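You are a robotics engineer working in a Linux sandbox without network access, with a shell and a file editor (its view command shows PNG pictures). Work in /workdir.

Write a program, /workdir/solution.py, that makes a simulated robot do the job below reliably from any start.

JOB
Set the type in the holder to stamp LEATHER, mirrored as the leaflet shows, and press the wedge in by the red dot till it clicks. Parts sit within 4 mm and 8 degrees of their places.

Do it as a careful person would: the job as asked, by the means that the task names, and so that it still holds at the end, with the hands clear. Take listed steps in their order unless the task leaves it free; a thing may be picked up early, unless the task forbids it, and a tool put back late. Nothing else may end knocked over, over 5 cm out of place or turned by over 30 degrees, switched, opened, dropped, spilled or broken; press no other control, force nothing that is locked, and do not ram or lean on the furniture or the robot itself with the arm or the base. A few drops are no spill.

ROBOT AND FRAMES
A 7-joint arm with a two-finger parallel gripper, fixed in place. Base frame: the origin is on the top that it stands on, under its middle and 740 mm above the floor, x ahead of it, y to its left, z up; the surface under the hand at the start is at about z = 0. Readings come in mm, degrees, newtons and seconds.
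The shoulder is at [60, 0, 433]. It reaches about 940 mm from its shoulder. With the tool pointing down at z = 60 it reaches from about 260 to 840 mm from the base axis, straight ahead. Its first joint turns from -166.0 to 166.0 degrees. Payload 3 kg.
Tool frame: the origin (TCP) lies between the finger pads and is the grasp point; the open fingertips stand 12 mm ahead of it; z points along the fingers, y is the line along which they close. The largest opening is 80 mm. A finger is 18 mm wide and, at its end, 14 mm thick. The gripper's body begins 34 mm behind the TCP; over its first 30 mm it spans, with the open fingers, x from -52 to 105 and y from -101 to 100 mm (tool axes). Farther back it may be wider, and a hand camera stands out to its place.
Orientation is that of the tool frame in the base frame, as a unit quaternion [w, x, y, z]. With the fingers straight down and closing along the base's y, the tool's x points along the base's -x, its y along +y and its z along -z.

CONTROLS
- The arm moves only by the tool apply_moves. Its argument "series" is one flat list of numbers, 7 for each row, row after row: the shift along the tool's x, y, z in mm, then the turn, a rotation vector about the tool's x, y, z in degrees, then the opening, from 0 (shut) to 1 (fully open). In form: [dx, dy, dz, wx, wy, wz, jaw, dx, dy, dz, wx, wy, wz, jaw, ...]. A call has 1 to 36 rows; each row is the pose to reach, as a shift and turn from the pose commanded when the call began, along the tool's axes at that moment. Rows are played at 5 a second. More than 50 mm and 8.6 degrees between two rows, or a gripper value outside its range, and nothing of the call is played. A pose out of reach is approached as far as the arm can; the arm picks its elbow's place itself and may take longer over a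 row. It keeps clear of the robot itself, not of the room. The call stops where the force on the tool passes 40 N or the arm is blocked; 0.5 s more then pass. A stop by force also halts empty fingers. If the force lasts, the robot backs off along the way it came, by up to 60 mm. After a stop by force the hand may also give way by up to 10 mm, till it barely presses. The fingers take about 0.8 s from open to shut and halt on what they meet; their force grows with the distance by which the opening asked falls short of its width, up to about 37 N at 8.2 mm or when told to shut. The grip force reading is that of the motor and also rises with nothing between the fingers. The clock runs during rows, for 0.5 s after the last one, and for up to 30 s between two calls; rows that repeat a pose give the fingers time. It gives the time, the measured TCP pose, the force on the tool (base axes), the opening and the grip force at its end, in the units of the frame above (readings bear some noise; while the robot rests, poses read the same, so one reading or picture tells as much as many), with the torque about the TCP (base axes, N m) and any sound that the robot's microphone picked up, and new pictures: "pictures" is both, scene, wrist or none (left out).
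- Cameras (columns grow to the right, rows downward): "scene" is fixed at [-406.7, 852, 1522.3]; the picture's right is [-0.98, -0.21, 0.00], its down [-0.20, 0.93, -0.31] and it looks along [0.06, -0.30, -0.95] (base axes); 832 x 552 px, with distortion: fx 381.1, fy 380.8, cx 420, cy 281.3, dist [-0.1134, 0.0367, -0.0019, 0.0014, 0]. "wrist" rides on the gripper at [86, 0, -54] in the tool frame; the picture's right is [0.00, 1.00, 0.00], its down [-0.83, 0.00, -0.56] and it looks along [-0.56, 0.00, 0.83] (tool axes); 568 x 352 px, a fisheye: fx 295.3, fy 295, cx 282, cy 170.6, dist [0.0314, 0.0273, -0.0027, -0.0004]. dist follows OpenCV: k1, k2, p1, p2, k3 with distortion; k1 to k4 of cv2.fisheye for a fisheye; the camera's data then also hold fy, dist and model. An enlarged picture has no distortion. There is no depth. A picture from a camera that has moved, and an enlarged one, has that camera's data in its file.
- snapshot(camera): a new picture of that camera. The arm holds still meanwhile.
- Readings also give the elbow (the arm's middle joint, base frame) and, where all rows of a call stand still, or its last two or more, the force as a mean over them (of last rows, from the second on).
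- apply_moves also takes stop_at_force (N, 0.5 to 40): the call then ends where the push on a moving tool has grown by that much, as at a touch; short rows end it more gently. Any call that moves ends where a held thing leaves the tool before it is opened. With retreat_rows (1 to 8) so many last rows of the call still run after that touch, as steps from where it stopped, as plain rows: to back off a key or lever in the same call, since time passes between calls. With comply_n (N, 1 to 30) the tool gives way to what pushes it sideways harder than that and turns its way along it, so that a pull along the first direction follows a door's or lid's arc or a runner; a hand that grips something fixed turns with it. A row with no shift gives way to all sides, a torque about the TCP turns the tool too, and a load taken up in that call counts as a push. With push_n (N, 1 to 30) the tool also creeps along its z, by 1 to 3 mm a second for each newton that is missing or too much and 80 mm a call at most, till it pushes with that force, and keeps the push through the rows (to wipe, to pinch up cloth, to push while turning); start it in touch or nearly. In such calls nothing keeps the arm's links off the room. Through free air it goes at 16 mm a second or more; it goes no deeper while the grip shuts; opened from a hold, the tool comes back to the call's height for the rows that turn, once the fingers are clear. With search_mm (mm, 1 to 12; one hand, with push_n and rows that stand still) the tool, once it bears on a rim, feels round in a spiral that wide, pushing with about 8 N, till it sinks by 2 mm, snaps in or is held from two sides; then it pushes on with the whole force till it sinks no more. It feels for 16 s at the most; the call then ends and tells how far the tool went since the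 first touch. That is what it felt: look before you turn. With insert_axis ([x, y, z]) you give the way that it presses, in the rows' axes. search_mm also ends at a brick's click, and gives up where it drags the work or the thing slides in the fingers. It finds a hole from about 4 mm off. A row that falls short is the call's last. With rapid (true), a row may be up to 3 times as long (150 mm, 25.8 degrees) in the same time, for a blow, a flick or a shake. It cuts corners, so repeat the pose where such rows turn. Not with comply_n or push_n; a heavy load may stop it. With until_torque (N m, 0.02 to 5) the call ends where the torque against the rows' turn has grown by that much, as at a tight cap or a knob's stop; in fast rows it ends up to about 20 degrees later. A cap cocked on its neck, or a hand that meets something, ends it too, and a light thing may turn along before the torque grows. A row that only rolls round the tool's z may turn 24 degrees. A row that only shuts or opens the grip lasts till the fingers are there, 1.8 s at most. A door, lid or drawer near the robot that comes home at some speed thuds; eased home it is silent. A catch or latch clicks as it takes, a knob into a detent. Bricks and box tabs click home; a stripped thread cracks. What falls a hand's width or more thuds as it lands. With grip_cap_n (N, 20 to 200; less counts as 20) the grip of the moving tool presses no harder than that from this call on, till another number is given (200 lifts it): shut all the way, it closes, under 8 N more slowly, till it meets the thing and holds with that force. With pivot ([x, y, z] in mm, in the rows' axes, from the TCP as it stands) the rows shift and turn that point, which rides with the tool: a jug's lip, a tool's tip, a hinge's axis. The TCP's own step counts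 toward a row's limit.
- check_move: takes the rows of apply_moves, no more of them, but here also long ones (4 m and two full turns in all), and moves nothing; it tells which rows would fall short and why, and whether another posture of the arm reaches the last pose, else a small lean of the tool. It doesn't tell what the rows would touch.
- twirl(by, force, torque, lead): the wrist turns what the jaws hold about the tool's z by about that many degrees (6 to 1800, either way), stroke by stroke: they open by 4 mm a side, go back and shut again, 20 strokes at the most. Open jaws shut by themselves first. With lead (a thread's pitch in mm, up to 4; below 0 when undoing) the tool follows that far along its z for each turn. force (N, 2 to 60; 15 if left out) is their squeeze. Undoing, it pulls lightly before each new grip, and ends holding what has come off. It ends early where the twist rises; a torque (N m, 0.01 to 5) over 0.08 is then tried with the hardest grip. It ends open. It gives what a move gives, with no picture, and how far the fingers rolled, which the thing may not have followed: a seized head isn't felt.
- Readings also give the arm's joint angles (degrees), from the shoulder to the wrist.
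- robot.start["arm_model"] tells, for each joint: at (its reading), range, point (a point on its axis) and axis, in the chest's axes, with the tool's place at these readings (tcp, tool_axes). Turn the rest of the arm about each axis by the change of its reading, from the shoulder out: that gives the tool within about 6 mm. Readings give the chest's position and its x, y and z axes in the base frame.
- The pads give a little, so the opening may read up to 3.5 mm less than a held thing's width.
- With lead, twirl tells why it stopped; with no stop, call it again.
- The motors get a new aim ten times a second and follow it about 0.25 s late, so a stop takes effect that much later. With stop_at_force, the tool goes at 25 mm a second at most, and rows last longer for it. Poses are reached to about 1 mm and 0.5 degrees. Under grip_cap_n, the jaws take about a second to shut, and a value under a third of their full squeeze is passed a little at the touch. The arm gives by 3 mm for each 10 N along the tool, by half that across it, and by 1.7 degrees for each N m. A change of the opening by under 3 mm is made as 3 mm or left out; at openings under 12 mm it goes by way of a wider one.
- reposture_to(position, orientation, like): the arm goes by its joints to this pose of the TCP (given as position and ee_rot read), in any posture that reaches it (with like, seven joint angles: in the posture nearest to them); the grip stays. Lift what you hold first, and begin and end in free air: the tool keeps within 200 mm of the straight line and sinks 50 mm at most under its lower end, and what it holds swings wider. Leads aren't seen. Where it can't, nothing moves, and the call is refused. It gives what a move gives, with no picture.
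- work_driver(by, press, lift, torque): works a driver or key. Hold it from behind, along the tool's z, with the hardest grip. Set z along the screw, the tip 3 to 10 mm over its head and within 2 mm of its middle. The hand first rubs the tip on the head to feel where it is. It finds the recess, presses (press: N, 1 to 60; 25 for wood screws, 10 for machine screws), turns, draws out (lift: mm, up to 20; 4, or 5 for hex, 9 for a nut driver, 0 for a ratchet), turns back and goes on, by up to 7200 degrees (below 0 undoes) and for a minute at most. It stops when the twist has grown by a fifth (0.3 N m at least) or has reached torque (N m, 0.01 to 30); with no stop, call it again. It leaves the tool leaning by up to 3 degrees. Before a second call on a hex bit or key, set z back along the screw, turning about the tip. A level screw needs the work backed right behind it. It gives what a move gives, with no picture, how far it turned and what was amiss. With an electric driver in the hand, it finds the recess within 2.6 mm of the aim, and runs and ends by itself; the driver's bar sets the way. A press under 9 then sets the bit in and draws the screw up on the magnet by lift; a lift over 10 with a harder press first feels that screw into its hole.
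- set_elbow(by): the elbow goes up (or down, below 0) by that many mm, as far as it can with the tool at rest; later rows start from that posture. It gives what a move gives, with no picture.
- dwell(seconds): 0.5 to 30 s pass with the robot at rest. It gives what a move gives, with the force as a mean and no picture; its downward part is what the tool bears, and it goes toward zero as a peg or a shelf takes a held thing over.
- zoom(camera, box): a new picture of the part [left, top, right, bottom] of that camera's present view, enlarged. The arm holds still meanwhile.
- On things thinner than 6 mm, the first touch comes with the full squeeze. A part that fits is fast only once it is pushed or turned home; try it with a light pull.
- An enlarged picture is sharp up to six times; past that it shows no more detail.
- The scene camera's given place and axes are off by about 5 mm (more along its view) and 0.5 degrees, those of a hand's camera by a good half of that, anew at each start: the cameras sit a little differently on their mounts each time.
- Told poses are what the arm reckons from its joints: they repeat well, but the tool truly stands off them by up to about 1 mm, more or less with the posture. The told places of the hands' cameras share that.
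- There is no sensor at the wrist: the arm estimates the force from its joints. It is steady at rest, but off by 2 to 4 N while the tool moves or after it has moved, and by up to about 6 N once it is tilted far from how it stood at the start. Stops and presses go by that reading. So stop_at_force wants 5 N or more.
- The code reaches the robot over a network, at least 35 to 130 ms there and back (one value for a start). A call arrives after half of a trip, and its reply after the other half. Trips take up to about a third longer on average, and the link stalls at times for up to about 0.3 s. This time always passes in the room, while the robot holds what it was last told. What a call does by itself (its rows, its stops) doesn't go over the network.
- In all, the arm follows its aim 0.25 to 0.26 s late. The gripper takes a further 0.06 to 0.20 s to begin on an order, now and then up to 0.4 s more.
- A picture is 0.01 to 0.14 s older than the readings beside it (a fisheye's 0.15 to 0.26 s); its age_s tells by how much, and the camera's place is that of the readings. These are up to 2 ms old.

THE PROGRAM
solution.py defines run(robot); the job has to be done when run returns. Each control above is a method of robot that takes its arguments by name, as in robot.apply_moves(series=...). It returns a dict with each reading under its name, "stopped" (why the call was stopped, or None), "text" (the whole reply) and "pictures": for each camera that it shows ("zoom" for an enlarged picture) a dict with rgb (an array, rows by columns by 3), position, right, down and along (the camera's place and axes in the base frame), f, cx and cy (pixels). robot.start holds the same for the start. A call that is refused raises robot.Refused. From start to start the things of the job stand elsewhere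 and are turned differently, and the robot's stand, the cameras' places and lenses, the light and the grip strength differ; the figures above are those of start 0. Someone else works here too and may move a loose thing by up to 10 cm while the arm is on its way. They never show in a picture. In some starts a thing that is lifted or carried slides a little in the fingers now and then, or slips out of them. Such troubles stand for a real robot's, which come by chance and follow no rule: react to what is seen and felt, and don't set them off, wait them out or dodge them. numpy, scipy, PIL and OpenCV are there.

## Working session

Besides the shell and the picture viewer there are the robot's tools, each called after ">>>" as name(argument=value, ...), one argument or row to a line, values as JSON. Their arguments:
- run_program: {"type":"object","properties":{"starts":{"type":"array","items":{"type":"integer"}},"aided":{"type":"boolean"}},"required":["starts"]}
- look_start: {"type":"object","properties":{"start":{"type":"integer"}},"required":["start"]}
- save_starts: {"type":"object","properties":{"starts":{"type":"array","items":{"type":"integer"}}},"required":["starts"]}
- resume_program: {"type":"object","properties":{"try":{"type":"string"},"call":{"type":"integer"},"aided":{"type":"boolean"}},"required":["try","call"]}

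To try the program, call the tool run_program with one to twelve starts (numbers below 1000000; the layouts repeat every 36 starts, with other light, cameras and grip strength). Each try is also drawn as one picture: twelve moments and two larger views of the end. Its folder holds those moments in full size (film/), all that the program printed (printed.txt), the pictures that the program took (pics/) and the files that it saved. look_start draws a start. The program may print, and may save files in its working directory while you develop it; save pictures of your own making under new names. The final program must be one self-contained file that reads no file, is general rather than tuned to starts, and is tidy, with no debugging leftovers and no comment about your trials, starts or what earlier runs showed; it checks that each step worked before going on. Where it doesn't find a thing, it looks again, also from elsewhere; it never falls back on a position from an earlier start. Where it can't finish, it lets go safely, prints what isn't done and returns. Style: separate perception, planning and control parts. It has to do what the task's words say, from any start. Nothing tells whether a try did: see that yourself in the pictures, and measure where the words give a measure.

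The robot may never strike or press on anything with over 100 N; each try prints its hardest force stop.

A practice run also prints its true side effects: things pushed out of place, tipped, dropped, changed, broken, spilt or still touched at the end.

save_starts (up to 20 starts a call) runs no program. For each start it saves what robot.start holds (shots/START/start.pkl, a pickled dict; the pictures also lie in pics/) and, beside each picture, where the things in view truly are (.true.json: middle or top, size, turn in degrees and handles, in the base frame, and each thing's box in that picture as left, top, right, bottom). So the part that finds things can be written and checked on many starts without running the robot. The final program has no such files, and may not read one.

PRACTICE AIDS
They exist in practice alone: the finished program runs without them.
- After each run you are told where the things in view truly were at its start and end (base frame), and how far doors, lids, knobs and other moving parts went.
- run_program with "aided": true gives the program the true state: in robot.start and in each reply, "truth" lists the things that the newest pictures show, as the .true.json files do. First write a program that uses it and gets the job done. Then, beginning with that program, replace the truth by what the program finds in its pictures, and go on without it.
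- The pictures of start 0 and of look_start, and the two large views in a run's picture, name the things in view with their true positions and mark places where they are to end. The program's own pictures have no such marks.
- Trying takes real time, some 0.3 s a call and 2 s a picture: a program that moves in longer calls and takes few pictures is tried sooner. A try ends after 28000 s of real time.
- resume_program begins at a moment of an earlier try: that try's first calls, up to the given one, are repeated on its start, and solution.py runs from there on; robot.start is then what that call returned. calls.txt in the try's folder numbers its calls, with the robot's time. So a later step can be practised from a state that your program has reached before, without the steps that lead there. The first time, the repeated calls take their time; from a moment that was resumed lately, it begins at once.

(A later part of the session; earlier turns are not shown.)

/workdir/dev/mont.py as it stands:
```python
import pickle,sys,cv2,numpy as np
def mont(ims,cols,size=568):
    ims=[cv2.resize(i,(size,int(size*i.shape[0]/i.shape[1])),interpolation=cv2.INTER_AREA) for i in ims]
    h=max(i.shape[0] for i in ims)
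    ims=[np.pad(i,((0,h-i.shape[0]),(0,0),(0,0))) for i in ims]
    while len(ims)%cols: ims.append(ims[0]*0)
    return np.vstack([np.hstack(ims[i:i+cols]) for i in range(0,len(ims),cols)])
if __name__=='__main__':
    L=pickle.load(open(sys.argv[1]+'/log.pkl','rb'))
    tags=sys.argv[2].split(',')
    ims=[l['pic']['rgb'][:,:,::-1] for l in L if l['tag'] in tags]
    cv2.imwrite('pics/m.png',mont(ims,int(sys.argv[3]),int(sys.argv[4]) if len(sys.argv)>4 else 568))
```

```bash
cd /workdir; cat src/21_plan.py
```

```text
class Boxes:
    """A set of boxes, each given by a frame, two corners in it, and a distance to keep from it."""

    FAR = 25.0

    def __init__(self, boxes):
        frames, low, high, self.margins = (np.array(column, float) for column in zip(*boxes))
        self.axes = frames[:, :3, :3]
        self.centres = frames[:, :3, 3] + np.einsum("mab,mb->ma", self.axes, (low + high) / 2)
        self.halves = np.abs(high - low) / 2

    def distances(self, points):
        local = np.einsum("mba,...mb->...ma", self.axes, points[..., None, :] - self.centres)
        return np.linalg.norm(np.maximum(np.abs(local) - self.halves, 0), axis=-1) - self.margins

    def clearance(self, others, frames):
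        """The room that is left to other boxes when they are put at each of the frames."""
        centres = np.einsum("nab,hb->nha", frames[:, :3, :3], others.centres) + frames[:, None, :3, 3]
        near = self.distances(centres) - np.linalg.norm(others.halves, axis=1)[:, None] < self.FAR
        frame, other, own = np.nonzero(near)
        first = (frames[frame, :3, :3] @ others.axes[other]).transpose(0, 2, 1)
        second = self.axes[own].transpose(0, 2, 1)
        lines = np.concatenate([first, second, np.cross(first[:, :, None], second[:, None]).reshape(-1, 9, 3)], 1)
        lines /= np.linalg.norm(lines, axis=2, keepdims=True) + 1e-6
        gaps = (np.abs(lines @ (centres[frame, other] - self.centres[own])[:, :, None])
                - np.abs(lines @ first.transpose(0, 2, 1)) @ others.halves[other][:, :, None]
                - np.abs(lines @ second.transpose(0, 2, 1)) @ self.halves[own][:, :, None])
        room = np.full(len(frames), self.FAR)
        np.minimum.at(room, frame, gaps.max(axis=1)[:, 0] - self.margins[own])
        return room


def hand_shape(opening, load=None):
    """The hand, with the part that it holds, in the tool frame."""
    tool, inner = np.eye(4), opening / 2
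    boxes = [(tool, (-32, -101, -100), (32, 101, -34), 0), (tool, (-36, -98, -145), (52, 98, -100), 0),
             (tool, (-52, -25, -90), (-32, 25, -44), 0), (HAND_CAMERA, (-10, -15, -26), (10, 15, 0), 0),
             (tool, (30, -8, -122), (100, 8, -70), 0)]
    for side in (-1, 1):
        boxes += [(tool, (-FINGER_HALF, side * inner, -10),
                   (FINGER_HALF, side * (inner + FINGER_THICKNESS), FINGER_TIP), 0),
                  (tool, (-11, side * inner, -34), (11, side * (inner + 26), -10), 0)]
    if load is not None:
        boxes.append((load.pose, *load.bounds, 0))
    return Boxes(boxes)


def tall_things(bench):
    """The boxes of the robot's own stand and, once it is found, of the leaflet."""
    boxes = [(np.eye(4), (60, 0, 100), (60, 0, 480), 94.0), (np.eye(4), (-195, -129, 70), (149, 214, 100), 2.0)]
    if bench.leaflet is not None:
        boxes += [(bench.leaflet @ BOARD, (-BOARD_HALF, 0, -100), (BOARD_HALF, BOARD_LENGTH, 0), 10.0),
                  (bench.leaflet, (-BOARD_HALF, 150, 0), (BOARD_HALF, LEAFLET_DEPTH, 265), 10.0)]
    return boxes


def surroundings(bench, without=(), floor=0.0):
    """All that the hand has to keep clear of. Until the leaflet is found, that is all below its top."""
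    floor = floor if bench.leaflet is not None else 285
    boxes = [(np.eye(4), (-2000, -2000, -500), (2000, 2000, floor), 2.0), *tall_things(bench)]
    if bench.leaflet is None:
        return Boxes(boxes)
    boxes += [(bench.holder, (*np.negative(PLATE_HALF), 0), (*PLATE_HALF, PLATE_TOP), 2.0),
              (bench.holder, (*np.negative(RAIL_HALF), 0), (*RAIL_HALF, RAIL_TOP), 0.5)]
    boxes += [(part.pose, *part.bounds, 1.5) for part in bench.loose + bench.line if part not in without]
    if bench.table_points:
        boxes += walls(bench)
    return Boxes(boxes)


def in_sight(view, point, bench, tool, opening):
    """Whether the hand camera has a free and steep enough sight of a place."""
    way = point - view.eye
    distance = np.linalg.norm(way)
    if not view.covers(view.project(point), 18 * view.focal[0] / distance) or -way[2] < 0.53 * distance:
        return False
    ray = view.eye + np.arange(40, distance, 4)[:, None] * way / distance
    return (Boxes(tall_things(bench)).distances(ray).min() > -7
            and hand_shape(opening).distances(carry(inverse(tool), ray)).min() > 1500 / distance)


def walls(bench):
    """Walls that shut in the space which the pictures have shown to be free."""
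    local = inverse(bench.holder)
    known = np.r_[carry(local, bench.table_points)[:, :2] + np.array([[[-140]], [[140]]]),
                  carry(local, [(60, 0, 0)] * len(bench.table_points))[:, :2] + np.array([[[-330]], [[330]]])]
    low, high = known.min((0, 1)), known.max((0, 1))
    back = carry(local @ bench.leaflet, [(x, LEAFLET_DEPTH + 30, 0) for x in (-BOARD_HALF, BOARD_HALF)])[:, 1]
    low[1], high[1] = (low[1], back.max()) if back[0] > 0 else (back.min(), high[1])
    far = 2000
    return [(bench.holder, corner, opposite, 0.0) for corner, opposite in (
        ((-far, -far, 0), (low[0], far, far)), ((high[0], -far, 0), (far, far, far)),
        ((-far, -far, 0), (far, low[1], far)), ((-far, high[1], 0), (far, far, far)))]


def shortest_way(stops, is_free, most_legs=600):
    """A short row of stops from the first to the second with all its legs free, or None."""
    lengths = 40 + np.linalg.norm(stops[:, None] - stops, axis=2)
    verdicts = {}
    while len(verdicts) < most_legs:
        totals, nexts = dijkstra(lengths, indices=1, return_predecessors=True)
        if totals[0] == np.inf:
            break
        row = [0]
        while row[-1] != 1:
            row.append(nexts[row[-1]])
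        for leg in zip(row, row[1:]):
            if leg not in verdicts:
                verdicts[leg] = is_free(*stops[list(leg)])
            if not verdicts[leg]:
                lengths[leg] = lengths[leg[::-1]] = 0
                break
        else:
            return stops[row]
    return None


@dataclass(eq=False)
class Visit:
    """A tool pose, the pose from which a straight way leads to it, and the arm's posture there."""
    pose: np.ndarray
    entry: np.ndarray
    joints: np.ndarray
    cost: float


@dataclass(eq=False)
class Grasp:
    """How the hand holds a part (the tool in the part's frame), and which of its axes is to end upward."""
    hold: np.ndarray
    width: float
    cost: float
    next_up: np.ndarray


@dataclass(eq=False)
class Transfer:
    """One carry of a part: into the line, or to another place or side on the table."""
    grasp: Grasp
    opening: float
    pick: Visit
    put: Visit
    into_line: bool
    cost: float


class Planner:
    """Chooses grasps, places, viewpoints and ways that the arm can reach without touching anything."""

    LINE_GRIP = 22.5
    TILTS = (0, 10, -10, 20, -20, 30, -28, -35, 42, 49, 55)
    TILT_RANGE = (-35, 55)
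    EXTRA_CARRY = 3.0
    WAY_ROOM = 12.0

    def __init__(self, chain, bench):
        self.chain, self.bench = chain, bench
        self.failed, self.pardons, self.chance = [], 4, np.random.default_rng(0)

    def pardon(self):
        """Let the poses that have failed be used again, a few times at most; tell whether that changes anything."""
        if not self.failed or not self.pardons:
            return False
        self.failed, self.pardons = [], self.pardons - 1
        return True

    def _arm_room(self, joints, around):
        room = around.distances(self.chain.balls(joints)) - self.chain.ball_radii[:, None]
        room[:, self.chain.ball_links < 3, 1] = Boxes.FAR
        return np.minimum(room.min((1, 2)), Boxes.FAR)

    def visits(self, poses, entries, opening, without=()):
        """For each pose the easiest visit by the straight way from its entry, or None."""
        poses, entries = np.array(poses).reshape(-1, 4, 4), np.array(entries).reshape(-1, 4, 4)
        around, visits = surroundings(self.bench, without), [None] * len(poses)
        openings, room = np.broadcast_to(opening, len(poses)), np.full(len(poses), Boxes.FAR)
        for width in np.unique(openings):
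            for share in (0.0, 0.15, 0.35, 0.6, 1.0):
                live = np.flatnonzero((openings == width) & (room > 0))
                between = poses[live] + share * (entries[live] - poses[live])
                room[live] = np.minimum(room[live], around.clearance(hand_shape(width), between) - 5 * share)
        for failed in self.failed:
            room[(np.abs(poses - failed)[:, :3] < (0.03, 0.03, 0.03, 6.0)).all((1, 2))] = 0
        for forearm_roll in (0, 70, -70, 130, -130):
            live = np.array([index for index in np.flatnonzero(room > 0) if visits[index] is None], int)
            if not len(live):
                break
            inner, reached = self.chain.solve(poses[live], self.chain.seeds(poses[live], forearm_roll))
            live, inner = live[reached], inner[reached]
            if not len(live):
                continue
            outer, reached = self.chain.solve(entries[live], inner)
            arm_room = np.minimum(self._arm_room(inner, around), self._arm_room(outer, around) - 5)
            slack = np.minimum(np.minimum(inner, outer) - self.chain.low, self.chain.high - np.maximum(inner, outer))
            cost = (np.abs(outer[:, 2]) / 60 + np.abs(outer[:, 4]) / 120 + np.maximum(0, 1 - slack.min(1) / 6)
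                    + 1.5 * np.maximum(0, 1 - room[live] / 3) + np.maximum(0, 1 - arm_room / 20)
                    + np.maximum(0, 1 - inner[:, 3] / 35) + np.maximum(0, -inner[:, 1] - 30) / 10)
            for k in np.flatnonzero(reached & (arm_room > 0) & (np.abs(outer - inner).max(1) < 40)):
                visits[live[k]] = Visit(poses[live[k]], entries[live[k]], outer[k], cost[k])
        return visits

    @staticmethod
    def entry_over(tool):
        """The pose from which the hand comes down on a part, and sees it well."""
        return shift(z=20) @ tool @ shift(z=-45)

    def viewpoint(self, target, joints, yaws, tilts=(0,), distances=(150,), opening=FULL_OPENING):
        """The easiest pose with the camera aimed at the target; earlier choices are preferred."""
        choices = list(itertools.product(enumerate(yaws), enumerate(tilts), enumerate(distances)))
        poses = [tool_pose(target, yaw, tilt) @ shift(*-carry(HAND_CAMERA, (0, 0, distance)))
                 for (_, yaw), (_, tilt), (_, distance) in choices]
        ranked = [(visit.cost + sum(rank for rank, _ in choice) + np.abs(visit.joints - joints).max() / 200, visit)
                  for choice, visit in zip(choices, self.visits(poses, poses, opening)) if visit]
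        return min(ranked, key=lambda pair: pair[0], default=(0, None))[1]

    def route(self, joints, visit, opening, load=None):
        """Postures that lead by free ways from these joints to the visit's, or None."""
        hand, around = hand_shape(opening, load), surroundings(self.bench, floor=FACE_HEIGHT)
        ends = np.array([joints, visit.joints])

        def survey(postures):
            tools = self.chain.tools(postures)
            return tools[:, :3, 3], np.c_[around.clearance(hand, tools), self._arm_room(postures, around)]

        end_places, end_rooms = survey(ends)

        def roomy(postures):
            """Which postures keep well clear; near the two ends they may be as tight as those are."""
            places, rooms = survey(postures)
            allowed = end_rooms + np.linalg.norm(places[:, None] - end_places, axis=2)[..., None] / 10 - 1
            return (rooms >= np.minimum(self.WAY_ROOM, allowed.min(1))).all(1)

        def is_free(first, second):
            way = np.linspace(first, second, int(np.abs(second - first).max() / 1.5) + 3)
            return roomy(way[::7]).all() and roomy(way).all()

        for count in (0, 100, 400):
            stopovers = self._stopovers(ends, count) if count else ends[:0]
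            stops = shortest_way(np.r_[ends, stopovers[roomy(stopovers)]] if count else ends, is_free)
            if stops is not None:
                return [stop for leg in zip(stops, stops[1:]) for stop in self._split(*leg)][:-1]
        return None

    def _stopovers(self, ends, count):
        """Postures scattered over the two ends of a way and over the stretch between them."""
        seeds = ends[0] + np.clip(self.chance.uniform(-1, 2, (count, 1)), 0, 1) * (ends[1] - ends[0])
        rises = 20 + 330 * self.chance.random((count, 1)) ** 2
        targets = self.chain.tools(seeds)
        targets[:, :3, 3] += rises * (UP + self.chance.normal(0, 0.45, (count, 3)) * (1, 1, 0))
        postures, reached = self.chain.solve(targets, seeds, rounds=15)
        return postures[reached]

    def _split(self, first, second):
        """The way by the joints, cut where the tool would stray far from the straight line or sink."""
        places = self.chain.tools(np.linspace(first, second, 9))[:, :3, 3]
        stray = np.linalg.norm(places - np.linspace(places[0], places[-1], 9), axis=1).max()
        if stray < 120 and places[:, 2].min() > places[[0, -1], 2].min() - 35:
            return [second]
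        return self._split(first, (first + second) / 2) + self._split((first + second) / 2, second)

    def line_grasps(self, part):
        """Grasps from above by the faces that lie against the rails, with the pads clear of the neighbour."""
        holds = [tool_pose((part.width / 2 - FINGER_HALF - 0.5, 0, self.LINE_GRIP), yaw) for yaw in (0, 180)]
        if part.name in ("H", WEDGE):
            holds += [turn("z", 180) @ hold for hold in holds]
        return [Grasp(hold, DEPTH, 0.0, UP) for hold in holds]

    def table_grasps(self, part, next_ups, twists=(0,)):
        """Grasps with which the part can be set on the table with one of these axes of its own upward."""
        up, centre = part.up, np.array([0, 0, part.size[2] / 2])
        extras = (0, 3, 6, 9, 12) if part.bottom > 3 or abs(part.pose[2, :3] @ up) < 0.95 else (0,)
        grasps = []
        for next_up, across in itertools.product(next_ups, AXES):
            if across @ up or across @ next_up:
                continue
            level = pose(np.c_[np.cross(up, across), across, -up])
            for twist, tilt, extra in itertools.product(twists, self.TILTS, extras):
                hold = level @ turn("z", twist) @ turn("y", tilt)
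                next_tilt = np.degrees(np.arctan2(hold[:3, 0] @ next_up, -hold[:3, 2] @ next_up))
                lean = abs(next_tilt - np.clip(next_tilt, *self.TILT_RANGE))
                hold[:3, 3] = centre + extra * up
                for axis, angle in ((up, tilt), (next_up, next_tilt)):
                    height = (hold[:3, 3] - centre) @ axis + np.abs(axis) @ part.size / 2
                    hold[:3, 3] += axis * max(0, np.interp(angle, (-35, 0, 45, 55), (18.5, 16, 18.5, 20)) - height)
                if lean <= 8 and (hold[:3, 3] - centre) @ up < np.abs(up) @ part.size / 2 + 10:
                    cost = abs(tilt) / 25 + abs(twist) / 5 + lean / 5 + extra / 3
                    grasps.append(Grasp(hold, np.abs(hold[:3, 1]) @ part.size, cost, next_up))
        return grasps

    def line_visits(self, grasp, index):
        """The visits that put a part so held at its place; the hand rolls a little only where it must."""
        hold = turn("z", 180) @ grasp.hold if grasp.hold[0, 3] > 0 else grasp.hold
        rolls = range(-12, 13, 2)
        poses = [self.bench.holder @ shift(place_in_line(index), 0, CHANNEL_FLOOR + 4) @ turn("x", roll)
                 @ shift(z=abs(roll) * 0.4 - 4) @ hold for roll in rolls]
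        visits = self.visits(poses, [each @ shift(z=-38) for each in poses], grasp.width + 8, self.bench.line)
        return [replace(visit, cost=visit.cost + abs(roll) / 2) for roll, visit in zip(rolls, visits) if visit]

    def press_visit(self):
        """The visit that sets the shut fingertips on the wedge, clear of the last letter."""
        holds = [tool_pose((-4.0, 0, BODY_HEIGHT + FINGER_TIP), yaw) for yaw in (0, 180)]
        visits = [visit for hold in holds for visit in self.line_visits(Grasp(hold, 0.0, 0.0, UP), len(LINE) - 1)]
        return min(visits, key=lambda visit: visit.cost, default=None)

    def free_spots(self, near, without=(), count=7):
        """Roomy places on the known part of the table, each with a cost."""
        bench = self.bench
        spots = grid(bench.holder, 600, 400, 15).reshape(-1, 3)
        edges = ConvexHull(np.array(bench.table_points)[:, :2]).equations
        spots = spots[(spots[:, :2] @ edges[:, :2].T + edges[:, 2] < -5).all(1)]
        room = surroundings(bench, without).distances(spots + (0, 0, 12))[:, 1:].min(1)
        reach = np.linalg.norm(spots[:, :2] - self.chain.shoulder[:2], axis=1)
        detour = np.linalg.norm(spots - near, axis=1) + np.linalg.norm(spots - bench.holder[:3, 3], axis=1)
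        cost = np.maximum(0, 90 - room) / 15 + np.maximum(0, np.abs(reach - 470) - 100) / 30 + detour / 300
        cost[room < 35] = np.inf
        chosen = []
        while len(chosen) < count and cost.min() < np.inf:
            chosen.append((cost.min(), spots[cost.argmin()]))
            cost[np.linalg.norm(spots - chosen[-1][1], axis=1) < 70] = np.inf
        return [(each - chosen[0][0], spot) for each, spot in chosen]

    def rests(self, part, up):
        """Ways for the part to rest at free spots with this axis upward, each with a cost."""
        return [(cost, part.resting(up, *spot[:2], yaw))
                for cost, spot in self.free_spots(part.centre, [part]) for yaw in range(0, 360, 20)]

    def table_visits(self, part, grasp, places):
        """The visits that set a part so held down as the places show it; it leans where the hand cannot."""
        poses = []
        for _, place in places:
            tool = place.pose @ grasp.hold
            tilt = np.degrees(np.arctan2(tool[2, 0], -tool[2, 2]))
            tool = tool @ turn("y", np.clip(tilt, *self.TILT_RANGE) - tilt)
            poses.append(shift(z=-part.moved(tool @ inverse(grasp.hold)).bottom) @ tool)
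        visits = self.visits(poses, [self.entry_over(tool) for tool in poses], grasp.width + 10, [part])
        return [replace(visit, cost=visit.cost + cost) for (cost, _), visit in zip(places, visits) if visit]

    def picks(self, placings, grasps, part):
        """For each placing of the part, the (grasp, opening, visit) that can be reached, the easiest first."""
        choices = [(number, grasp, np.ceil(grasp.width / 2) * 2 + play, penalty)
                   for number in range(len(placings)) for grasp in grasps for play, penalty in ((10, 0), (6, 0.7))]
        poses = [placings[number].pose @ grasp.hold for number, grasp, _, _ in choices]
        visits = self.visits(poses, [self.entry_over(tool) for tool in poses], [each[2] for each in choices], [part])
        picks = [[] for _ in placings]
        for (number, grasp, opening, penalty), visit in zip(choices, visits):
            if visit:
                picks[number].append((grasp, opening, replace(visit, cost=visit.cost + grasp.cost + penalty)))
        return [sorted(each, key=lambda pick: pick[2].cost) for each in picks]

    @staticmethod
    def _cheapest(picks, puts, into_line):
        transfers = (Transfer(grasp, opening, pick, put, into_line,
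                              pick.cost + put.cost + np.abs(put.joints - pick.joints).max() / 100)
                     for grasp, opening, pick in picks for put in puts.get(grasp, []))
        return min(transfers, key=lambda transfer: transfer.cost, default=None)

    def _onward(self, part, goal):
        """The grasps that bring the part a step nearer to its goal, each with the visits that end the step."""
        if part.upright and isinstance(goal, int):
            return {grasp: self.line_visits(grasp, goal) for grasp in self.line_grasps(part)}
        if part.upright:
            places = [(np.hypot(x, y) / 10 + abs(yaw) / 10, part.moved(goal.pose @ flat_pose(x, y, yaw)))
                      for x, y, yaw in itertools.product((0, -15, 15), (0, -15, 15), (0, -12, 12))]
            return {grasp: self.table_visits(part, grasp, places) for grasp in self.table_grasps(part, [UP])}
        next_ups = [UP] if part.up[2] >= 0 else AXES[AXES[:, 2] == 0]
        places = {tuple(up): self.rests(part, up) for up in next_ups}
        return {grasp: self.table_visits(part, grasp, places[tuple(grasp.next_up)])
                for grasp in self.table_grasps(part, next_ups)}

    def aside(self, part, places=None):
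        """The cheapest carry of the part to a free spot, or to one of these places, with the same side upward."""
        places = self.rests(part, part.up) if places is None else places
        picks = self.picks([part], self.table_grasps(part, [part.up], (0, 13, -13, 25, -25)), part)[0][:10]
        return self._cheapest(picks, {grasp: self.table_visits(part, grasp, places) for grasp, _, _ in picks}, False)

    def transfer(self, part, goal):
        """The next carry of a part towards its goal: a place in the line, or a part to stand in for."""
        puts = {grasp: visits for grasp, visits in self._onward(part, goal).items() if visits}
        direct = self._cheapest(self.picks([part], puts, part)[0], puts, part.upright and isinstance(goal, int))
        least = min((grasp.cost + visit.cost for grasp in puts for visit in puts[grasp]), default=0)
        if direct and direct.cost < least + self.EXTRA_CARRY:
            return direct
        places = self.rests(part, part.up)
        onward = [self._cheapest(picks, puts, False) for picks in self.picks([each for _, each in places], puts, part)]
        detour = self.aside(part, [(cost + self.EXTRA_CARRY + step.cost, place)
                                   for (cost, place), step in zip(places, onward) if step])
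        return min(filter(None, (direct, detour)), key=lambda transfer: transfer.cost, default=None)

    def blockers(self, part, goal):
        """The part's near neighbours, the nearest first, if it could be carried without them."""
        near = [other for other in self.bench.loose if 0 < apart(other, part) < 80]
        alone = copy.copy(self)
        alone.bench = replace(self.bench, loose=[other for other in self.bench.loose if other not in near])
        return sorted(near, key=lambda other: apart(other, part)) if near and alone.transfer(part, goal) else []
```

```bash
cd /workdir; cat src/30_control.py; cat dev/tap.py dev/mk.sh dev/mod.py dev/v.py
```

```text
# ======================================================================================
# Control
# ======================================================================================

class Arm:
    """Moves, grip and pictures. A move that does not end as asked raises a Setback."""

    ROW_TURN = 7.0
    MOST_ROWS = 36

    def __init__(self, robot):
        self.robot, self.reading = robot, robot.start
        self.commanded, self.opening = self.pose, FULL_OPENING
        self.held_width, self.clicked, self.at_rest = None, False, True
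        self.mount, self.white = np.eye(4), 0.0
        self.first_views = {camera: View(picture) for camera, picture in robot.start["pictures"].items()}
        self.camera_in_tool = inverse(self.pose) @ self.first_views["wrist"].told

    @property
    def pose(self):
        return pose(Rotation.from_quat(np.roll(self.reading["ee_rot"], -1)).as_matrix(), self.reading["position"])

    @property
    def joints(self):
        return np.array(self.reading["joint angles"], float)

    @property
    def width(self):
        return self.reading["gripper_width"]

    def _call(self, control, **arguments):
        try:
            self.reading = getattr(self.robot, control)(**arguments)
        except self.robot.Refused as refusal:
            raise Refusal(f"the robot refused a move: {refusal}") from refusal
        self.at_rest = control == "dwell"
        heard = [line for line in self.reading["text"].splitlines() if line.startswith("heard")]
        self.clicked |= any("snap" in line or "click" in line for line in heard)
        if self.held_width and (self.width < self.held_width - 8 or "left the tool" in self.reading["text"]):
            self.held_width, self.commanded = None, self.pose
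            raise Slipped("the part slipped out of the fingers")
        return self.reading["stopped"]

    def _rows(self, target, step):
        way = to_vector(inverse(self.commanded) @ target)
        count = max(1, np.linalg.norm(way[:3]) / step, np.linalg.norm(way[3:]) / self.ROW_TURN)
        count = min(int(np.ceil(count)), self.MOST_ROWS)
        return [float(value) for row in range(1, count + 1)
                for value in (*way * row / count, self.opening / FULL_OPENING)]

    def move(self, target, step=25.0, touch=None):
        """Go straight to the pose. With touch (N), stop at a contact and tell whether there was one."""
        start = self.commanded
        stopped = self._call("apply_moves", series=self._rows(target, step), **({"stop_at_force": touch} if touch else {}))
        if not stopped and ("out of reach" not in self.reading["text"] or max(gap_between(self.pose, target)) < 2):
            self.commanded = target
            return False
        self.commanded = self.pose
        if "on the row's line" in self.reading["text"]:
            way = to_vector(inverse(start) @ target)
            gone = to_vector(inverse(start) @ self.pose)[:3] @ way[:3] / max(way[:3] @ way[:3], 1e-6)
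            self.commanded = start @ from_vector(way * np.clip(gone, 0, 1))
        if touch and stopped and "force" in stopped:
            return True
        raise Bumped(stopped) if stopped else Setback("a pose was out of reach")

    def swing(self, target, joints):
        """Go by the joints to the pose, in the posture nearest to the given one."""
        orientation = np.roll(Rotation.from_matrix(target[:3, :3]).as_quat(), 1)
        stopped = self._call("reposture_to", position=target[:3, 3].tolist(), orientation=orientation.tolist(),
                             like=joints.tolist())
        self.commanded = self.pose if stopped else target
        if stopped:
            raise Bumped(stopped)

    def set_opening(self, opening):
        if abs(opening - self.opening) > 0.5:
            self.opening, self.held_width = opening, None
            self._call("apply_moves", series=[0.0] * 6 + [opening / FULL_OPENING] + [0.0] * 6 + [opening / FULL_OPENING])

    def grip(self):
        """Shut the fingers; tell whether something is between them."""
        self.set_opening(0.0)
        self.held_width = self.width if self.width > 8 else None
        return self.held_width is not None

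    def settle(self):
        """Wait till the arm is at rest, so that the delayed pictures belong to the pose that is read."""
        if not self.at_rest:
            self._call("dwell", seconds=0.5)

    def _view(self, picture, camera):
        return View(picture, self.mount, self.white) if camera == "wrist" else View(picture)

    def look(self, camera="wrist"):
        self.settle()
        return self._view(self.robot.snapshot(camera=camera)["pictures"][camera], camera)

    def zoom(self, points, camera="wrist"):
        """An enlarged picture of these points, or None if the camera does not face them."""
        self.settle()
        aim = copy.copy(self.first_views[camera])
        if camera == "wrist":
            aim.camera = self.pose @ self.camera_in_tool @ self.mount
        box = aim.box_around(points)
        return box and self._view(self.robot.zoom(camera=camera, box=box)["pictures"]["zoom"], camera)




import pickle,time,traceback,sys
np.set_printoptions(suppress=True,precision=1,linewidth=200)
import builtins
_out=[]
def print(*a):
    m=' '.join(map(str,a)); _out.append(m)
    if m.startswith(('Done','Not fin','calls')): builtins.print(m)
class Tap:
    def __init__(s,robot):
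        s._r=robot; s.start=robot.start; s.Refused=robot.Refused; s.log=[]; s.last=robot.start; s.n=0
    def __getattr__(s,n):
        def f(**k):
            s.n+=1
            try: r=getattr(s._r,n)(**k)
            except s.Refused as e:
                print('     #%d REFUSED'%s.n,n,str(e)[:200],np.array(s.last['joint angles']),np.array(k.get('like',0)),np.array(k.get('position',0))); raise
            if 'position' in r: s.last=r
            fr=[x.name for x in traceback.extract_stack()[:-1]]
            for c,p in (r.get('pictures') or {}).items():
                tr=r.get('truth') or []; tr=tr if isinstance(tr,list) else tr['things']
                p=dict(p); 
                s.log.append(dict(tag='/'.join(x for x in fr[-5:] if x not in('zoom','look','close_view','run','_step','<module>')),n=s.n,cam=c,pic=p,pos=s.last['position'],rot=s.last['ee_rot'],j=s.last['joint angles'],w=s.last['gripper_width'],truth=tr))
            if n in('apply_moves','reposture_to') and (r['stopped'] or 'heard' in r['text'] or 'reach' in r['text'] or ('_insert' in fr[-4:] and 'stop_at_force' in k) or 'press_wedge' in fr[-4:]):
                H=JOB.bench.holder if JOB.bench.holder is not None else np.eye(4)
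                print('     #%d t=%.0f'%(s.n,r['t']),fr[-3],carry(inverse(H),r['position']),'F',np.array(r['ft_force'])@H[:3,:3],'w',r['gripper_width'],(r['stopped'] or '')[:44],[l[:70] for l in r['text'].splitlines() if l.startswith('heard') or 'reach' in l])
            return r
        return f
def desc(p):
    if not isinstance(p,Part): return str(p)
    return '%s%s%s'%(p.name[:5],p.centre.round().astype(int),(' up%s yaw%.0f'%(p.up.astype(int),heading(p.pose[:3,0 if p.upright else 2]))+(' lean%.0f'%np.degrees(np.arccos(min(1,p.pose[2,:3]@p.up))) if p.pose[2,:3]@p.up<.999 else '')) if p.measured else '?')
def trace(cls,name,before=None,after=None):
    old=getattr(cls,name)
    def w(self,*a,**k):
        if before: print('#%d t=%.0f'%(TAP.n,TAP.last['t']),name,before(self,*a,**k))
        r=old(self,*a,**k)
        if after:
            m=after(self,r,*a)
            if m: print('   ',name,'->',m)
        return r
    setattr(cls,name,w)
_seen=set()
def news(self,r,*a):
    global _seen
    now=set(self.bench.loose); m=' '.join('+'+desc(p).replace(' up[0 0 1]','') for p in now-_seen)+' '+' '.join('-'+p.name[:5] for p in _seen-now); _seen=now
    return m.strip()
tl=lambda T:np.degrees(np.arctan2(T[2,0],-T[2,2]))
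trace(Handler,'carry',lambda s,p,t:'%s %s tilt %.0f->%.0f cost %.1f to %s'%(desc(p),'LINE' if t.into_line else 'table',tl(t.pick.pose),tl(t.put.pose),t.cost,t.put.pose[:3,3]))
trace(Handler,'press_wedge',lambda s:'')
trace(Scout,'scan',None,news)
trace(Scout,'examine',lambda s,p:desc(p),news)
trace(Scout,'search',lambda s,n:n)
trace(Scout,'look_over',lambda s,p,side=0:p)
trace(Scout,'check',None,lambda s,r,p:(_seen.discard(p),_seen.add(r),_seen.discard(r),'%s moved %s'%(desc(r),r.centre-p.centre))[-1])
trace(Scout,'read_line',None,lambda s,r:' '.join('%s%s'%(p.name[0],(carry(inverse(s.bench.holder),p.centre)-(place_in_line(i),0,0))[:2]) for i,p in enumerate(r)) or 'empty')
trace(Scout,'calibrate',None,lambda s,r:'holder %s %.1f leaflet %s %.0f mount %s t=%.0f'%(s.bench.holder[:2,3],heading(s.bench.holder[:3,0]),carry(s.bench.leaflet,(0,96.5,0))[:2],heading(s.bench.leaflet[:3,0]),to_vector(s.arm.mount),TAP.last['t']))
trace(Scout,'face',None,lambda s,r,*a:'' if r else 'NO VIEW')
_ar=as_read; _co=channel_offset
def as_read(view,expected,bench):
    r=_ar(view,expected,bench)
    if 'insert' in sys._getframe(1).f_code.co_name: print('    seen',expected.name,None if r is None else to_vector(inverse(expected.pose)@r.pose)[[0,1,5]])
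    return r
def channel_offset(*a):
    r=_co(*a); print('    channel',r and round(r,2)); return r
_run=run; _Job=Job
def Job(robot):
    global JOB
    JOB=_Job(robot); return JOB
def run(robot):
    global TAP
    TAP=Tap(robot); t0=time.process_time(); _seen.clear(); _out.clear()
    try: _run(TAP)
    finally:
        print('calls',TAP.n,'pics',len(TAP.log),'t',TAP.last['t'],'cpu %.0f'%(time.process_time()-t0),'setbacks',sum(m.startswith('Trying') for m in _out),'slips',sum('slipped' in m for m in _out),'refusals',sum('REFUSED' in m for m in _out))
        open('trace.txt','w').write('\n'.join(_out)+'\n')
        for e in TAP.log: e['pic']['rgb']=cv2.imencode('.png',e['pic']['rgb'])[1]
        pickle.dump(dict(log=TAP.log,mount=JOB.arm.mount,white=JOB.arm.white,holder=JOB.bench.holder,leaflet=JOB.bench.leaflet),open('log.pkl','wb'))
#!/bin/sh
cd /workdir; cat src/*.py dev/tap.py $1 > solution.py; python3 -c "import ast;ast.parse(open('solution.py').read())"
import glob,sys,pickle,time,json
sys.path.insert(0,'/workdir/dev')
from mont import mont
exec(compile(''.join(open(f).read() for f in sorted(glob.glob('/workdir/src/*.py'))),'/workdir/pics/all.py','exec'))
open('/workdir/pics/all.py','w').write(''.join(open(f).read() for f in sorted(glob.glob('/workdir/src/*.py'))))
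np.set_printoptions(suppress=True,precision=2,linewidth=200)
def start(s): return pickle.load(open(f'/workdir/shots/{s}/start.pkl','rb'))
def things(s):
    th={}
    for c in ('scene','wrist'):
        for t in json.load(open(f'/workdir/shots/{s}/pics/000_{c}.true.json'))['things']: th[(t['name'],tuple(t['centre']))]=t
    return list(th.values())
def xyy(T): return np.array([T[0,3],T[1,3],heading(T[:3,0])])
def show(ims,cols,size): cv2.imwrite('/workdir/pics/m.png',mont([np.ascontiguousarray(i[...,::-1]) for i in ims],cols,size))

def load(run):
    d=pickle.load(open(sorted(glob.glob(f'/workdir/runs/{run}*/log.pkl'),key=len)[0],'rb'))
    for e in d['log']:
        if e['pic']['rgb'].ndim<3: e['pic']['rgb']=cv2.imdecode(e['pic']['rgb'],1)
    d['by']={e.get('n'):e for e in d['log']}
    d['view']=lambda n:View(d['by'][n]['pic'],d['mount'],d['white'])
    d['bench']=Bench(d['holder'],d['leaflet'])
    return d
def overlay(v,parts):
    im=v.rgb.copy()
    for p,col in zip(parts,[(0,255,0),(0,255,255),(255,0,255)]*9):
        if p is None: continue
        P=p.outline; H=ConvexHull(P); px=v.project(carry(p.pose,P))
        for k,nb in enumerate(H.neighbors):
            for j,m in enumerate(nb):
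                if H.equations[k,:3]@H.equations[m,:3]<.99:
                    a,b=np.delete(H.simplices[k],j); cv2.line(im,tuple(map(int,px[a])),tuple(map(int,px[b])),col,1,cv2.LINE_AA)
        cv2.circle(im,tuple(map(int,v.project(carry(p.pose,(0,0,p.size[2]))))),5,col,2)
    return im
from mod import *
# usage: v.py run cols size n|a-b ...
d=load(sys.argv[1]); ims=[]
for a in sys.argv[4:]:
    lo,hi=(a.split('-')*2)[:2]
    for e in d['log']:
        if int(lo)<=e['n']<=int(hi):
            im=e['pic']['rgb'].copy(); cv2.putText(im,'%d %s'%(e['n'],e['tag'][-28:]),(5,28),0,0.9,(255,255,0),2); ims.append(im)
print(len(ims)); show(ims,int(sys.argv[2]),int(sys.argv[3]))
```

```bash
cd /workdir; cat src/40_job.py
```

```text
# ======================================================================================
# The job
# ======================================================================================

class Scout:
    """Takes the hand camera where it has to look, and keeps what is known of the bench up to date."""

    STATIONS = ((-290, -30), (0, -30), (290, -30))
    FAR_STATIONS = ((-220, 130), (220, 130), (0, 90), (-220, -190), (220, -190), (0, -170), (-430, 0), (430, 0))

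    def __init__(self, arm, planner):
        self.arm, self.planner, self.bench = arm, planner, planner.bench
        self.puzzles, self.searches = [], 0

    def _swing(self, joints, target=None):
        """Go by the joints to a posture. A way that the robot refuses is gone in halves, a short one straight."""
        arm = self.arm
        target = self.planner.chain.tools(joints)[0] if target is None else target
        try:
            arm.swing(target, joints)
        except Refusal:
            distance, angle = gap_between(arm.pose, target)
            if distance < 50 and angle < 15:
                arm.move(target)
            else:
                self._swing((arm.joints + joints) / 2)
                self._swing(joints, target)

    def travel(self, visit, load=None):
        """Go by free ways to the entry of a visit."""
        stops = self.planner.route(self.arm.joints, visit, self.arm.width, load)
        try:
            if stops is None:
                raise Setback("there is no free way")
            for joints in stops:
                self._swing(joints)
            self._swing(visit.joints, visit.entry)
        except Slipped:
            raise
        except Setback:
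            self.planner.failed.append(visit.pose)
            raise

    def face(self, target, yaws, tilts, distances):
        """Aim the hand camera at the target from the best pose that works; tell whether one did."""
        for _ in range(3):
            visit = self.planner.viewpoint(target, self.arm.joints, yaws, tilts, distances, self.arm.width)
            if visit is None:
                break
            try:
                self.travel(visit)
                return True
            except Bumped:
                raise
            except Setback:
                continue
        return False

    def _spot_holder(self, view, camera):
        for candidate in holder_candidates(view):
            close = self.arm.zoom(grid(candidate @ shift(z=PLATE_TOP), 120, 60, 60).reshape(-1, 3), camera)
            holder = close and confirm_holder(close, candidate)
            if holder is not None:
                self.bench.holder = holder
                return True
        return False

    def find_holder(self):
        """Look from where the hand stands; then from higher up and nearer to the base, all round."""
        arm, shoulder = self.arm, self.planner.chain.shoulder
        found = any(self._spot_holder(arm.first_views[camera], camera) for camera in ("wrist", "scene"))
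        away, facing = arm.pose[:2, 3] - shoulder[:2], heading(-arm.pose[:3, 0])
        for reach, height in ((400, 335), (330, 400)):
            place = (*shoulder[:2] + away * min(1, reach / np.linalg.norm(away)), height)
            arm.move(pose(arm.commanded[:3, :3], place), step=40)
            for yaw in facing + np.array([90, 180, -90, 0]):
                if found:
                    return
                visit, = self.planner.visits(tool_pose(place, yaw), tool_pose(place, yaw), FULL_OPENING)
                if visit:
                    with contextlib.suppress(Setback):
                        self.travel(visit)
                found = any(self._spot_holder(arm.look(camera), camera) for camera in ("wrist", "scene"))
        if not found:
            raise GiveUp("the holder was not found")

    def find_leaflet(self):
        """Look over the holder at either side of it; the holder's place is checked on the way."""
        bench, checked = self.bench, False
        for along, side in itertools.product((0, -150, 150), (0, 180)):
            frame = bench.holder @ turn("z", side)
            yaws = heading(frame[:3, 0]) + np.array([90, 55, 125, 10, 170])
            if not self.face(carry(frame, (along, 90, 0)), yaws, (0, 12, 25), (480, 420)):
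                continue
            view = self.arm.look()
            checked = checked or self._spot_holder(view, "wrist")
            leaflet = find_leaflet(view, bench.holder, side)
            if checked and leaflet is not None:
                bench.leaflet = leaflet
                self.arm.white = table_white(view, bench.holder)
                return
        raise GiveUp("the leaflet and the holder were not found together")

    def calibrate(self):
        """Learn how the hand camera sits, and the holder's exact place, from its screws seen all round."""
        bench, sightings = self.bench, []
        first = heading(bench.holder[:2, 3] - self.planner.chain.shoulder[:2])
        for distance, yaw in itertools.product((200, 260), first + np.array([-90, 0, 90, 180])):
            if distance > 200 and len(sightings) >= 4:
                break
            if self.face(carry(bench.holder, (0, 0, PLATE_TOP)), (yaw, yaw + 25, yaw - 25), (0, 15, -15, 30), (distance,)):
                view = self.arm.zoom(carry(bench.holder, SCREWS * (1.2, 1.5, 1)))
                screws = find_screws(view, bench.holder, 12)
                if len(screws) >= 3 and flat_fit(screws)[1] < 2.5:
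                    sightings.append((view, screws))
        if len(sightings) < 2:
            raise GiveUp("the holder's screws could not be seen well enough")
        self.arm.mount, bench.holder = calibrate(sightings, bench.holder)

    def close_view(self, part):
        return self.arm.zoom(part.centre + box_corners((-18, -18, -12), (18, 18, 12)))

    def scan(self):
        """Forget the loose parts that are gone from what the hand camera now sees, and read the new ones."""
        arm, bench, view = self.arm, self.bench, self.arm.look()

        def seen(part):
            return in_sight(view, part.centre, bench, arm.pose, arm.width)

        bench.loose = earlier = [part for part in bench.loose
                                 if not seen(part) or (shows(view, part) and (part.measured or part.name == WEDGE))]
        for _ in range(30):
            rough = next(filter(seen, unexplained(view, bench)), None)
            if rough is None:
                break
            shifted = next((part for part in bench.loose if part in earlier and apart(part, rough) < 20), None)
            if shifted:
                bench.swap(shifted, None)
                continue
            close = rough.name != WEDGE and self.close_view(rough)
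            part = bench.swap(None, close and identify([close], rough, bench) or rough)
            if part.measured:
                bench.table_points.append(part.centre)

    def look_over(self, place, side=0):
        """Scan the table round a place from high up."""
        facing = heading(place - self.planner.chain.shoulder) + side
        if self.face((*place[:2], 0), facing + np.array([0, 40, -40, 90, -90, 180]), (15, 30, 0), (380, 300)):
            self.scan()

    def survey(self):
        """Find the loose parts on both sides of the holder and before it."""
        bench = self.bench
        stations = carry(bench.holder, [(x, y, 0) for x, y in self.STATIONS])
        bench.table_points = [*stations, *carry(bench.holder, SCREWS),
                              *carry(bench.leaflet, [(-BOARD_HALF, 0, 0), (BOARD_HALF, 0, 0)])]
        for station in stations:
            self.look_over(station)

    def search(self, name):
        """Look at one more part of the table for a missing part; in the second round, from another side."""
        stations = self.STATIONS + self.FAR_STATIONS
        side, number = divmod(self.searches, len(stations))
        if side > 1:
            raise GiveUp(f"the {name} was not found")
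        self.searches += 1
        self.look_over(carry(self.bench.holder, (*stations[number], 0)), 90 + 180 * side)

    def puzzling(self, part):
        """Whether looking at this part from all sides has been in vain twice."""
        return sum(apart(part, puzzle) < 15 for puzzle in self.puzzles) >= 2

    def examine(self, rough):
        """Look at a roughly known part from one side after another, till it is clear what it is and how it lies."""
        bench, views = self.bench, []
        first = heading(rough.centre - self.planner.chain.shoulder) + 50 * len(self.puzzles)
        for yaw in first + np.array([0, 100, -110, 180, 50, -55]):
            if not self.face(rough.centre, (yaw, yaw + 25, yaw - 25), (0, -15, 15, 30), (160, 220)):
                continue
            if not views:
                self.scan()
                nearest = min(bench.loose, key=lambda part: apart(part, rough), default=None)
                if nearest is None or apart(nearest, rough) > 25:
                    return
                rough = bench.swap(nearest, unmeasured(nearest.name, nearest.centre))
            views += filter(None, [self.close_view(rough)])
            part = len(views) > 1 and identify(views, rough, bench)
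            if part:
                bench.table_points.append(bench.swap(rough, part).centre)
                return
        self.puzzles.append(rough)

    def check(self, part):
        """The part as it is now seen from close by; if it is not as it was known, it has to be examined anew."""
        bench = self.bench
        self.scan()
        known = min(bench.loose, key=lambda other: apart(other, part), default=None)
        if known is None or apart(known, part) > 12:
            raise Setback(f"the {part.name} is no longer where it was")
        view, others = self.close_view(part), [other for other in bench.loose + bench.line if other is not known]
        seen = view and part.upright and part.name != WEDGE and as_read(view, part, bench)
        if not seen and known is part and view and as_block(view, part, bench, others):
            seen = part
        if not seen or not same_way(seen, part):
            bench.swap(known, unmeasured(part.name, known.centre))
            raise Setback(f"the {part.name} does not lie as it did")
        return bench.swap(known, seen)

    def read_line(self):
        """Read the line from above, up to the first part that is missing or wrong; a short line from two sides."""
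        bench, best, along = self.bench, [], heading(self.bench.holder[:3, 0])
        middle = carry(bench.holder, (0, 0, RAIL_TOP))
        for yaws in ((along + 90, along - 90, along + 45), (along + 180, along, along + 135)):
            if not self.face(middle, yaws, (25, 15, 0), (230, 300)):
                continue
            view = self.arm.zoom(carry(bench.holder, SCREWS * (1.1, 1.5, 1)))
            holder, line = holder_by_screws(view, bench.holder), []
            for index in range(len(LINE)):
                expected = set_part(holder, index)
                part = as_read(view, expected, bench)
                if not part or apart(part, expected) > 3.5 or gap_between(part.pose, expected.pose)[1] > 6:
                    break
                line.append(part.moved(bench.holder @ inverse(holder) @ part.pose))
            best = max(line, best, key=len)
            if len(best) >= len(bench.line):
                break
        return best

    def review_holder(self):
        """Learn afresh what stands in the line and what else lies on the holder."""
        bench = self.bench
        bench.line = self.read_line()
        bench.loose = [part for part in bench.loose if all(apart(part, other) > 9 for other in bench.line)]
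        self.scan()


class Handler:
    """Picks parts up, sets them down or into the line, and presses the wedge home."""

    def __init__(self, scout):
        self.scout, self.arm, self.planner, self.bench = scout, scout.arm, scout.planner, scout.bench

    def carry(self, part, transfer):
        """Do one transfer. If it fails with the part in the hand, the part goes back where it came from."""
        part, pick = self._pick(part, transfer)
        load = part.moved(inverse(transfer.grasp.hold))
        try:
            self.scout.travel(transfer.put, load)
            (self._insert if transfer.into_line else self._set_down)(load, transfer.put)
        except Setback:
            if self.arm.held_width:
                self.rise()
                self.scout.travel(pick, load)
                self._set_down(load, pick)
            raise

    def _pick(self, part, transfer):
        arm, planner, grasp = self.arm, self.planner, transfer.grasp
        arm.set_opening(transfer.opening)
        self.scout.travel(transfer.pick)
        try:
            part = self.scout.check(part)
        except Setback:
            planner.failed.append(transfer.pick.pose)
            raise
        tool = part.pose @ grasp.hold
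        pick, = planner.visits(tool, planner.entry_over(tool), transfer.opening, [part])
        if pick is None:
            raise Setback(f"the way to the {part.name} is no longer free")
        arm.move(pick.entry)
        met = arm.move(pick.pose, step=5, touch=10)
        if met or not arm.grip() or not -4 < arm.width - grasp.width < 2.5:
            self.bench.swap(part, unmeasured(part.name, part.centre))
            planner.failed.append(pick.pose)
            arm.set_opening(transfer.opening)
            arm.move(pick.entry)
            raise Setback(f"the {part.name} was not gripped as planned")
        self.bench.swap(part, None)
        arm.move(pick.entry, step=15)
        return part, replace(pick, joints=arm.joints)

    def _let_go(self, entry):
        self.arm.set_opening(self.arm.width + 10)
        self.arm.move(entry, step=12)

    def _set_down(self, load, put):
        arm = self.arm
        if not arm.move(shift(z=8) @ put.pose, step=5, touch=8):
            arm.move(shift(z=-5) @ put.pose, step=1.5, touch=5)
        part = load.moved(put.pose @ load.pose)
        self.bench.swap(None, part if part.upright and part.name in GLYPHS else unmeasured(part.name, part.centre))
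        self._let_go(put.entry)

    def _sight_insertion(self, load):
        """The holder and the held part as one picture shows them, so that the camera's errors cancel out."""
        arm, bench = self.arm, self.bench
        expected = load.moved(arm.pose @ load.pose)
        along = carry(inverse(bench.holder) @ arm.pose, (10, 0, 0))[0]
        stretch = bench.holder @ shift(np.clip(along, -52, 52), 0, RAIL_TOP)
        view = arm.zoom(np.r_[expected.corners, carry(stretch, box_corners((-16, -25, 0), (16, 25, 0)))])
        held = as_read(view, expected, bench) or as_block(view, expected, bench)
        if held is None:
            raise Setback(f"the {load.name} has shifted in the fingers")
        offset = channel_offset(view, stretch)
        if offset is None:
            offset = (held.centre - expected.centre) @ bench.holder[:3, 1]
        return bench.holder @ shift(y=offset), held

    def _insert(self, load, put):
        """Lower the part into the channel short of its place, slide it up to the line, and check it."""
        arm, bench, index = self.arm, self.bench, len(self.bench.line)
        holder, held = self._sight_insertion(load)
        planned = carry(inverse(holder) @ put.pose @ inverse(arm.pose) @ held.pose, (0, 0, 4))

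        def tool_at(along, across, rise):
            change = (place_in_line(index) + along - planned[0], across - planned[1], rise)
            return shift(*holder[:3, :3] @ change) @ put.pose

        short = -1.0 if load.name == WEDGE else -5.0
        arm.move(tool_at(short, 0, 0) @ shift(z=-36))
        for across in (0, 0.8, -0.8, 1.6, -1.6, 2.4, -2.4):
            if arm.move(tool_at(short, across, 13), step=5, touch=10):
                raise Setback(f"the {load.name} met something over the channel")
            arm.move(tool_at(short, across, -3), step=1.5, touch=8)
            rise = arm.pose[2, 3] - put.pose[2, 3]
            if rise < 4.5:
                break
            arm.move(tool_at(short, across, 13))
        else:
            raise Setback(f"the {load.name} did not go into the channel")
        if load.name != WEDGE:
            arm.move(tool_at(short, across, rise + 1))
            arm.move(tool_at(3.5, across, rise + 1), step=1, touch=6)
        self._let_go(arm.commanded @ shift(z=-38))
        expected = set_part(holder, index)
        view = self.scout.close_view(expected)
        part = view and as_read(view, expected, bench)
        if part and apart(part, expected) < 3:
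            bench.line.append(set_part(bench.holder, index))
        else:
            self.scout.review_holder()

    def press_wedge(self):
        """Press the wedge down with the shut fingertips till it clicks."""
        arm, visit = self.arm, self.planner.press_visit()
        if visit is None:
            raise GiveUp("the wedge cannot be reached for pressing")
        arm.set_opening(0.0)
        self.scout.travel(visit)
        for force in (24, 36):
            if not arm.clicked:
                arm.move(shift(z=8) @ visit.pose, step=5, touch=10)
                arm.move(shift(z=-14) @ visit.pose, step=0.8, touch=force)
        arm.move(visit.entry)
        if not arm.clicked:
            raise Setback("the wedge did not click")

    def rise(self):
        """Lift a hand that is low, so that it is clear of what lies about."""
        if self.arm.pose[2, 3] < 80:
            with contextlib.suppress(Bumped):
                self.arm.move(shift(z=50) @ self.arm.commanded)


class Job:
    """Decides what is to be done next, and recovers from setbacks."""

    MOST_STEPS = 90
    MOST_BUMPS = 4

    def __init__(self, robot):
        self.arm, self.bench = Arm(robot), Bench()
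        self.planner = Planner(Chain(robot.start), self.bench)
        self.scout = Scout(self.arm, self.planner)
        self.handler = Handler(self.scout)
        self.homes, self.bumps, self.line_checked = {}, 0, False

    def run(self):
        self.scout.find_holder()
        self.scout.find_leaflet()
        self.scout.calibrate()
        self.scout.survey()
        setback = None
        for _ in range(self.MOST_STEPS):
            try:
                if setback:
                    self._recover(setback)
                setback = None
                if not self._step():
                    return
            except Setback as trouble:
                print(f"Trying again: {trouble}.")
                setback = trouble
        raise GiveUp("there were too many setbacks")

    def _step(self):
        """Do the next thing; tell whether there was one."""
        bench, index = self.bench, len(self.bench.line)
        strays = [part for part in bench.loose if bench.ground(part.centre) and not self.scout.puzzling(part)]
        wanted = LINE[index] if index < len(LINE) else None
        in_the_way = [part for part in strays if not (part.measured and part.name == wanted)] + strays[1:]
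        if in_the_way and not self.arm.clicked:
            self._clear_away(in_the_way)
        elif wanted == WEDGE and not self.line_checked:
            self.scout.review_holder()
            self.line_checked = len(bench.line) >= index
        elif wanted:
            self._fetch(wanted, index)
        elif not self.arm.clicked:
            self.handler.press_wedge()
        else:
            home = next(filter(self._vacant, self.homes.values()), None)
            if home is None:
                return self._final_check()
            self._fetch(home.name, home)
        return True

    def _final_check(self):
        if len(self.scout.read_line()) < len(LINE):
            raise GiveUp("the wedge has clicked, but the line does not read right")
        return False

    def _vacant(self, home):
        """Whether a spare letter that may have been disturbed is no longer about where it stood."""
        return not any(part.name == home.name and part.upright and apart(part, home) < 35
                       and gap_between(part.pose, home.pose)[1] < 22 for part in self.bench.loose)

    def _note_homes(self, parts):
        for part in parts:
            if part.upright and part.name not in (*LINE, UNREAD):
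                self.homes.setdefault(part.name, part)

    def _fetch(self, name, goal):
        """Bring a part of this name a step nearer to the goal, or learn more of where it is."""
        alike = [part for part in self.bench.loose[::-1] if (part.name == WEDGE) == (name == WEDGE)]
        named = [part for part in alike if part.measured and part.name == name]
        vague = [part for part in alike if not part.measured and not self.scout.puzzling(part)]
        unread = [part for part in alike if part.measured and part.name == UNREAD]
        if vague and not named:
            return self.scout.examine(min(vague, key=lambda part: np.linalg.norm(part.centre - self.arm.pose[:3, 3])))
        if not named + unread:
            return self.scout.search(name)
        self.scout.searches = 0
        choices = sorted(named or unread, key=lambda part: (not self.bench.ground(part.centre), not part.upright))
        for part in choices:
            transfer = self.planner.transfer(part, goal)
            if transfer:
                return self.handler.carry(part, transfer)
        return self.planner.pardon() or self._clear_away(self.planner.blockers(choices[0], goal), name)

    def _clear_away(self, parts, name="channel"):
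        """Take the first of these parts that can be reached to a free spot."""
        for part in parts:
            if not part.measured and not self.scout.puzzling(part):
                return self.scout.examine(part)
            transfer = part.measured and (not part.upright and self.planner.transfer(part, 0) or self.planner.aside(part))
            if transfer:
                self._note_homes([part])
                return self.handler.carry(part, transfer)
        if not self.planner.pardon():
            raise GiveUp(f"the {name} cannot be reached")

    def _recover(self, setback):
        """After a fall or a bump, look at all that it may have changed."""
        place = self.arm.pose[:3, 3]
        self.handler.rise()
        if not isinstance(setback, (Slipped, Bumped)):
            return
        self._note_homes(part for part in self.bench.loose if np.linalg.norm((part.centre - place)[:2]) < 200)
        if isinstance(setback, Bumped):
            self.bumps += 1
            if self.bumps > self.MOST_BUMPS:
                raise GiveUp("the arm keeps meeting things that it does not see")
            self.scout.find_leaflet()
        self.scout.look_over(place)
        if np.linalg.norm((place - self.bench.holder[:3, 3])[:2]) < 220 and not self.arm.clicked:
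            self.scout.review_holder()

    def withdraw(self):
        """Set down what is still held, and leave the hand clear of the work."""
        with contextlib.suppress(Setback):
            if self.arm.held_width:
                while not self.arm.move(shift(z=-60) @ self.arm.commanded, step=4, touch=6):
                    pass
                self.arm.set_opening(self.arm.width + 10)
        with contextlib.suppress(Setback):
            self.handler.rise()

    def left_undone(self):
        tasks = [f"set the {name}" for name in LINE[len(self.bench.line):]]
        tasks += ["press the wedge home"] * (not self.arm.clicked)
        return tasks + [f"put the spare {home.name} back" for home in filter(self._vacant, self.homes.values())]


def run(robot):
    job = Job(robot)
    try:
        job.run()
        print("Done: the line is set for LEATHER, mirrored, and the wedge has clicked.")
    except (GiveUp, Setback) as reason:
        print(f"Not finished: {reason}. Left to do: {', '.join(job.left_undone()) or 'check the line'}.")
    job.withdraw()
```

```bash
cd /workdir; cat runs/024_start61/trace.txt | cut -c1-220; python3 dev/v.py 024_start61 4 400 73-74 78-101
```

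```text
Not finished: the holder's screws could not be seen well enough. Left to do: set the L, set the E, set the A, set the T, set the H, set the E, set the R, set the wedge, press the wedge home.
calls 101 pics 62 t 142.8 cpu 42 setbacks 0 slips 0 refusals 0
10
```

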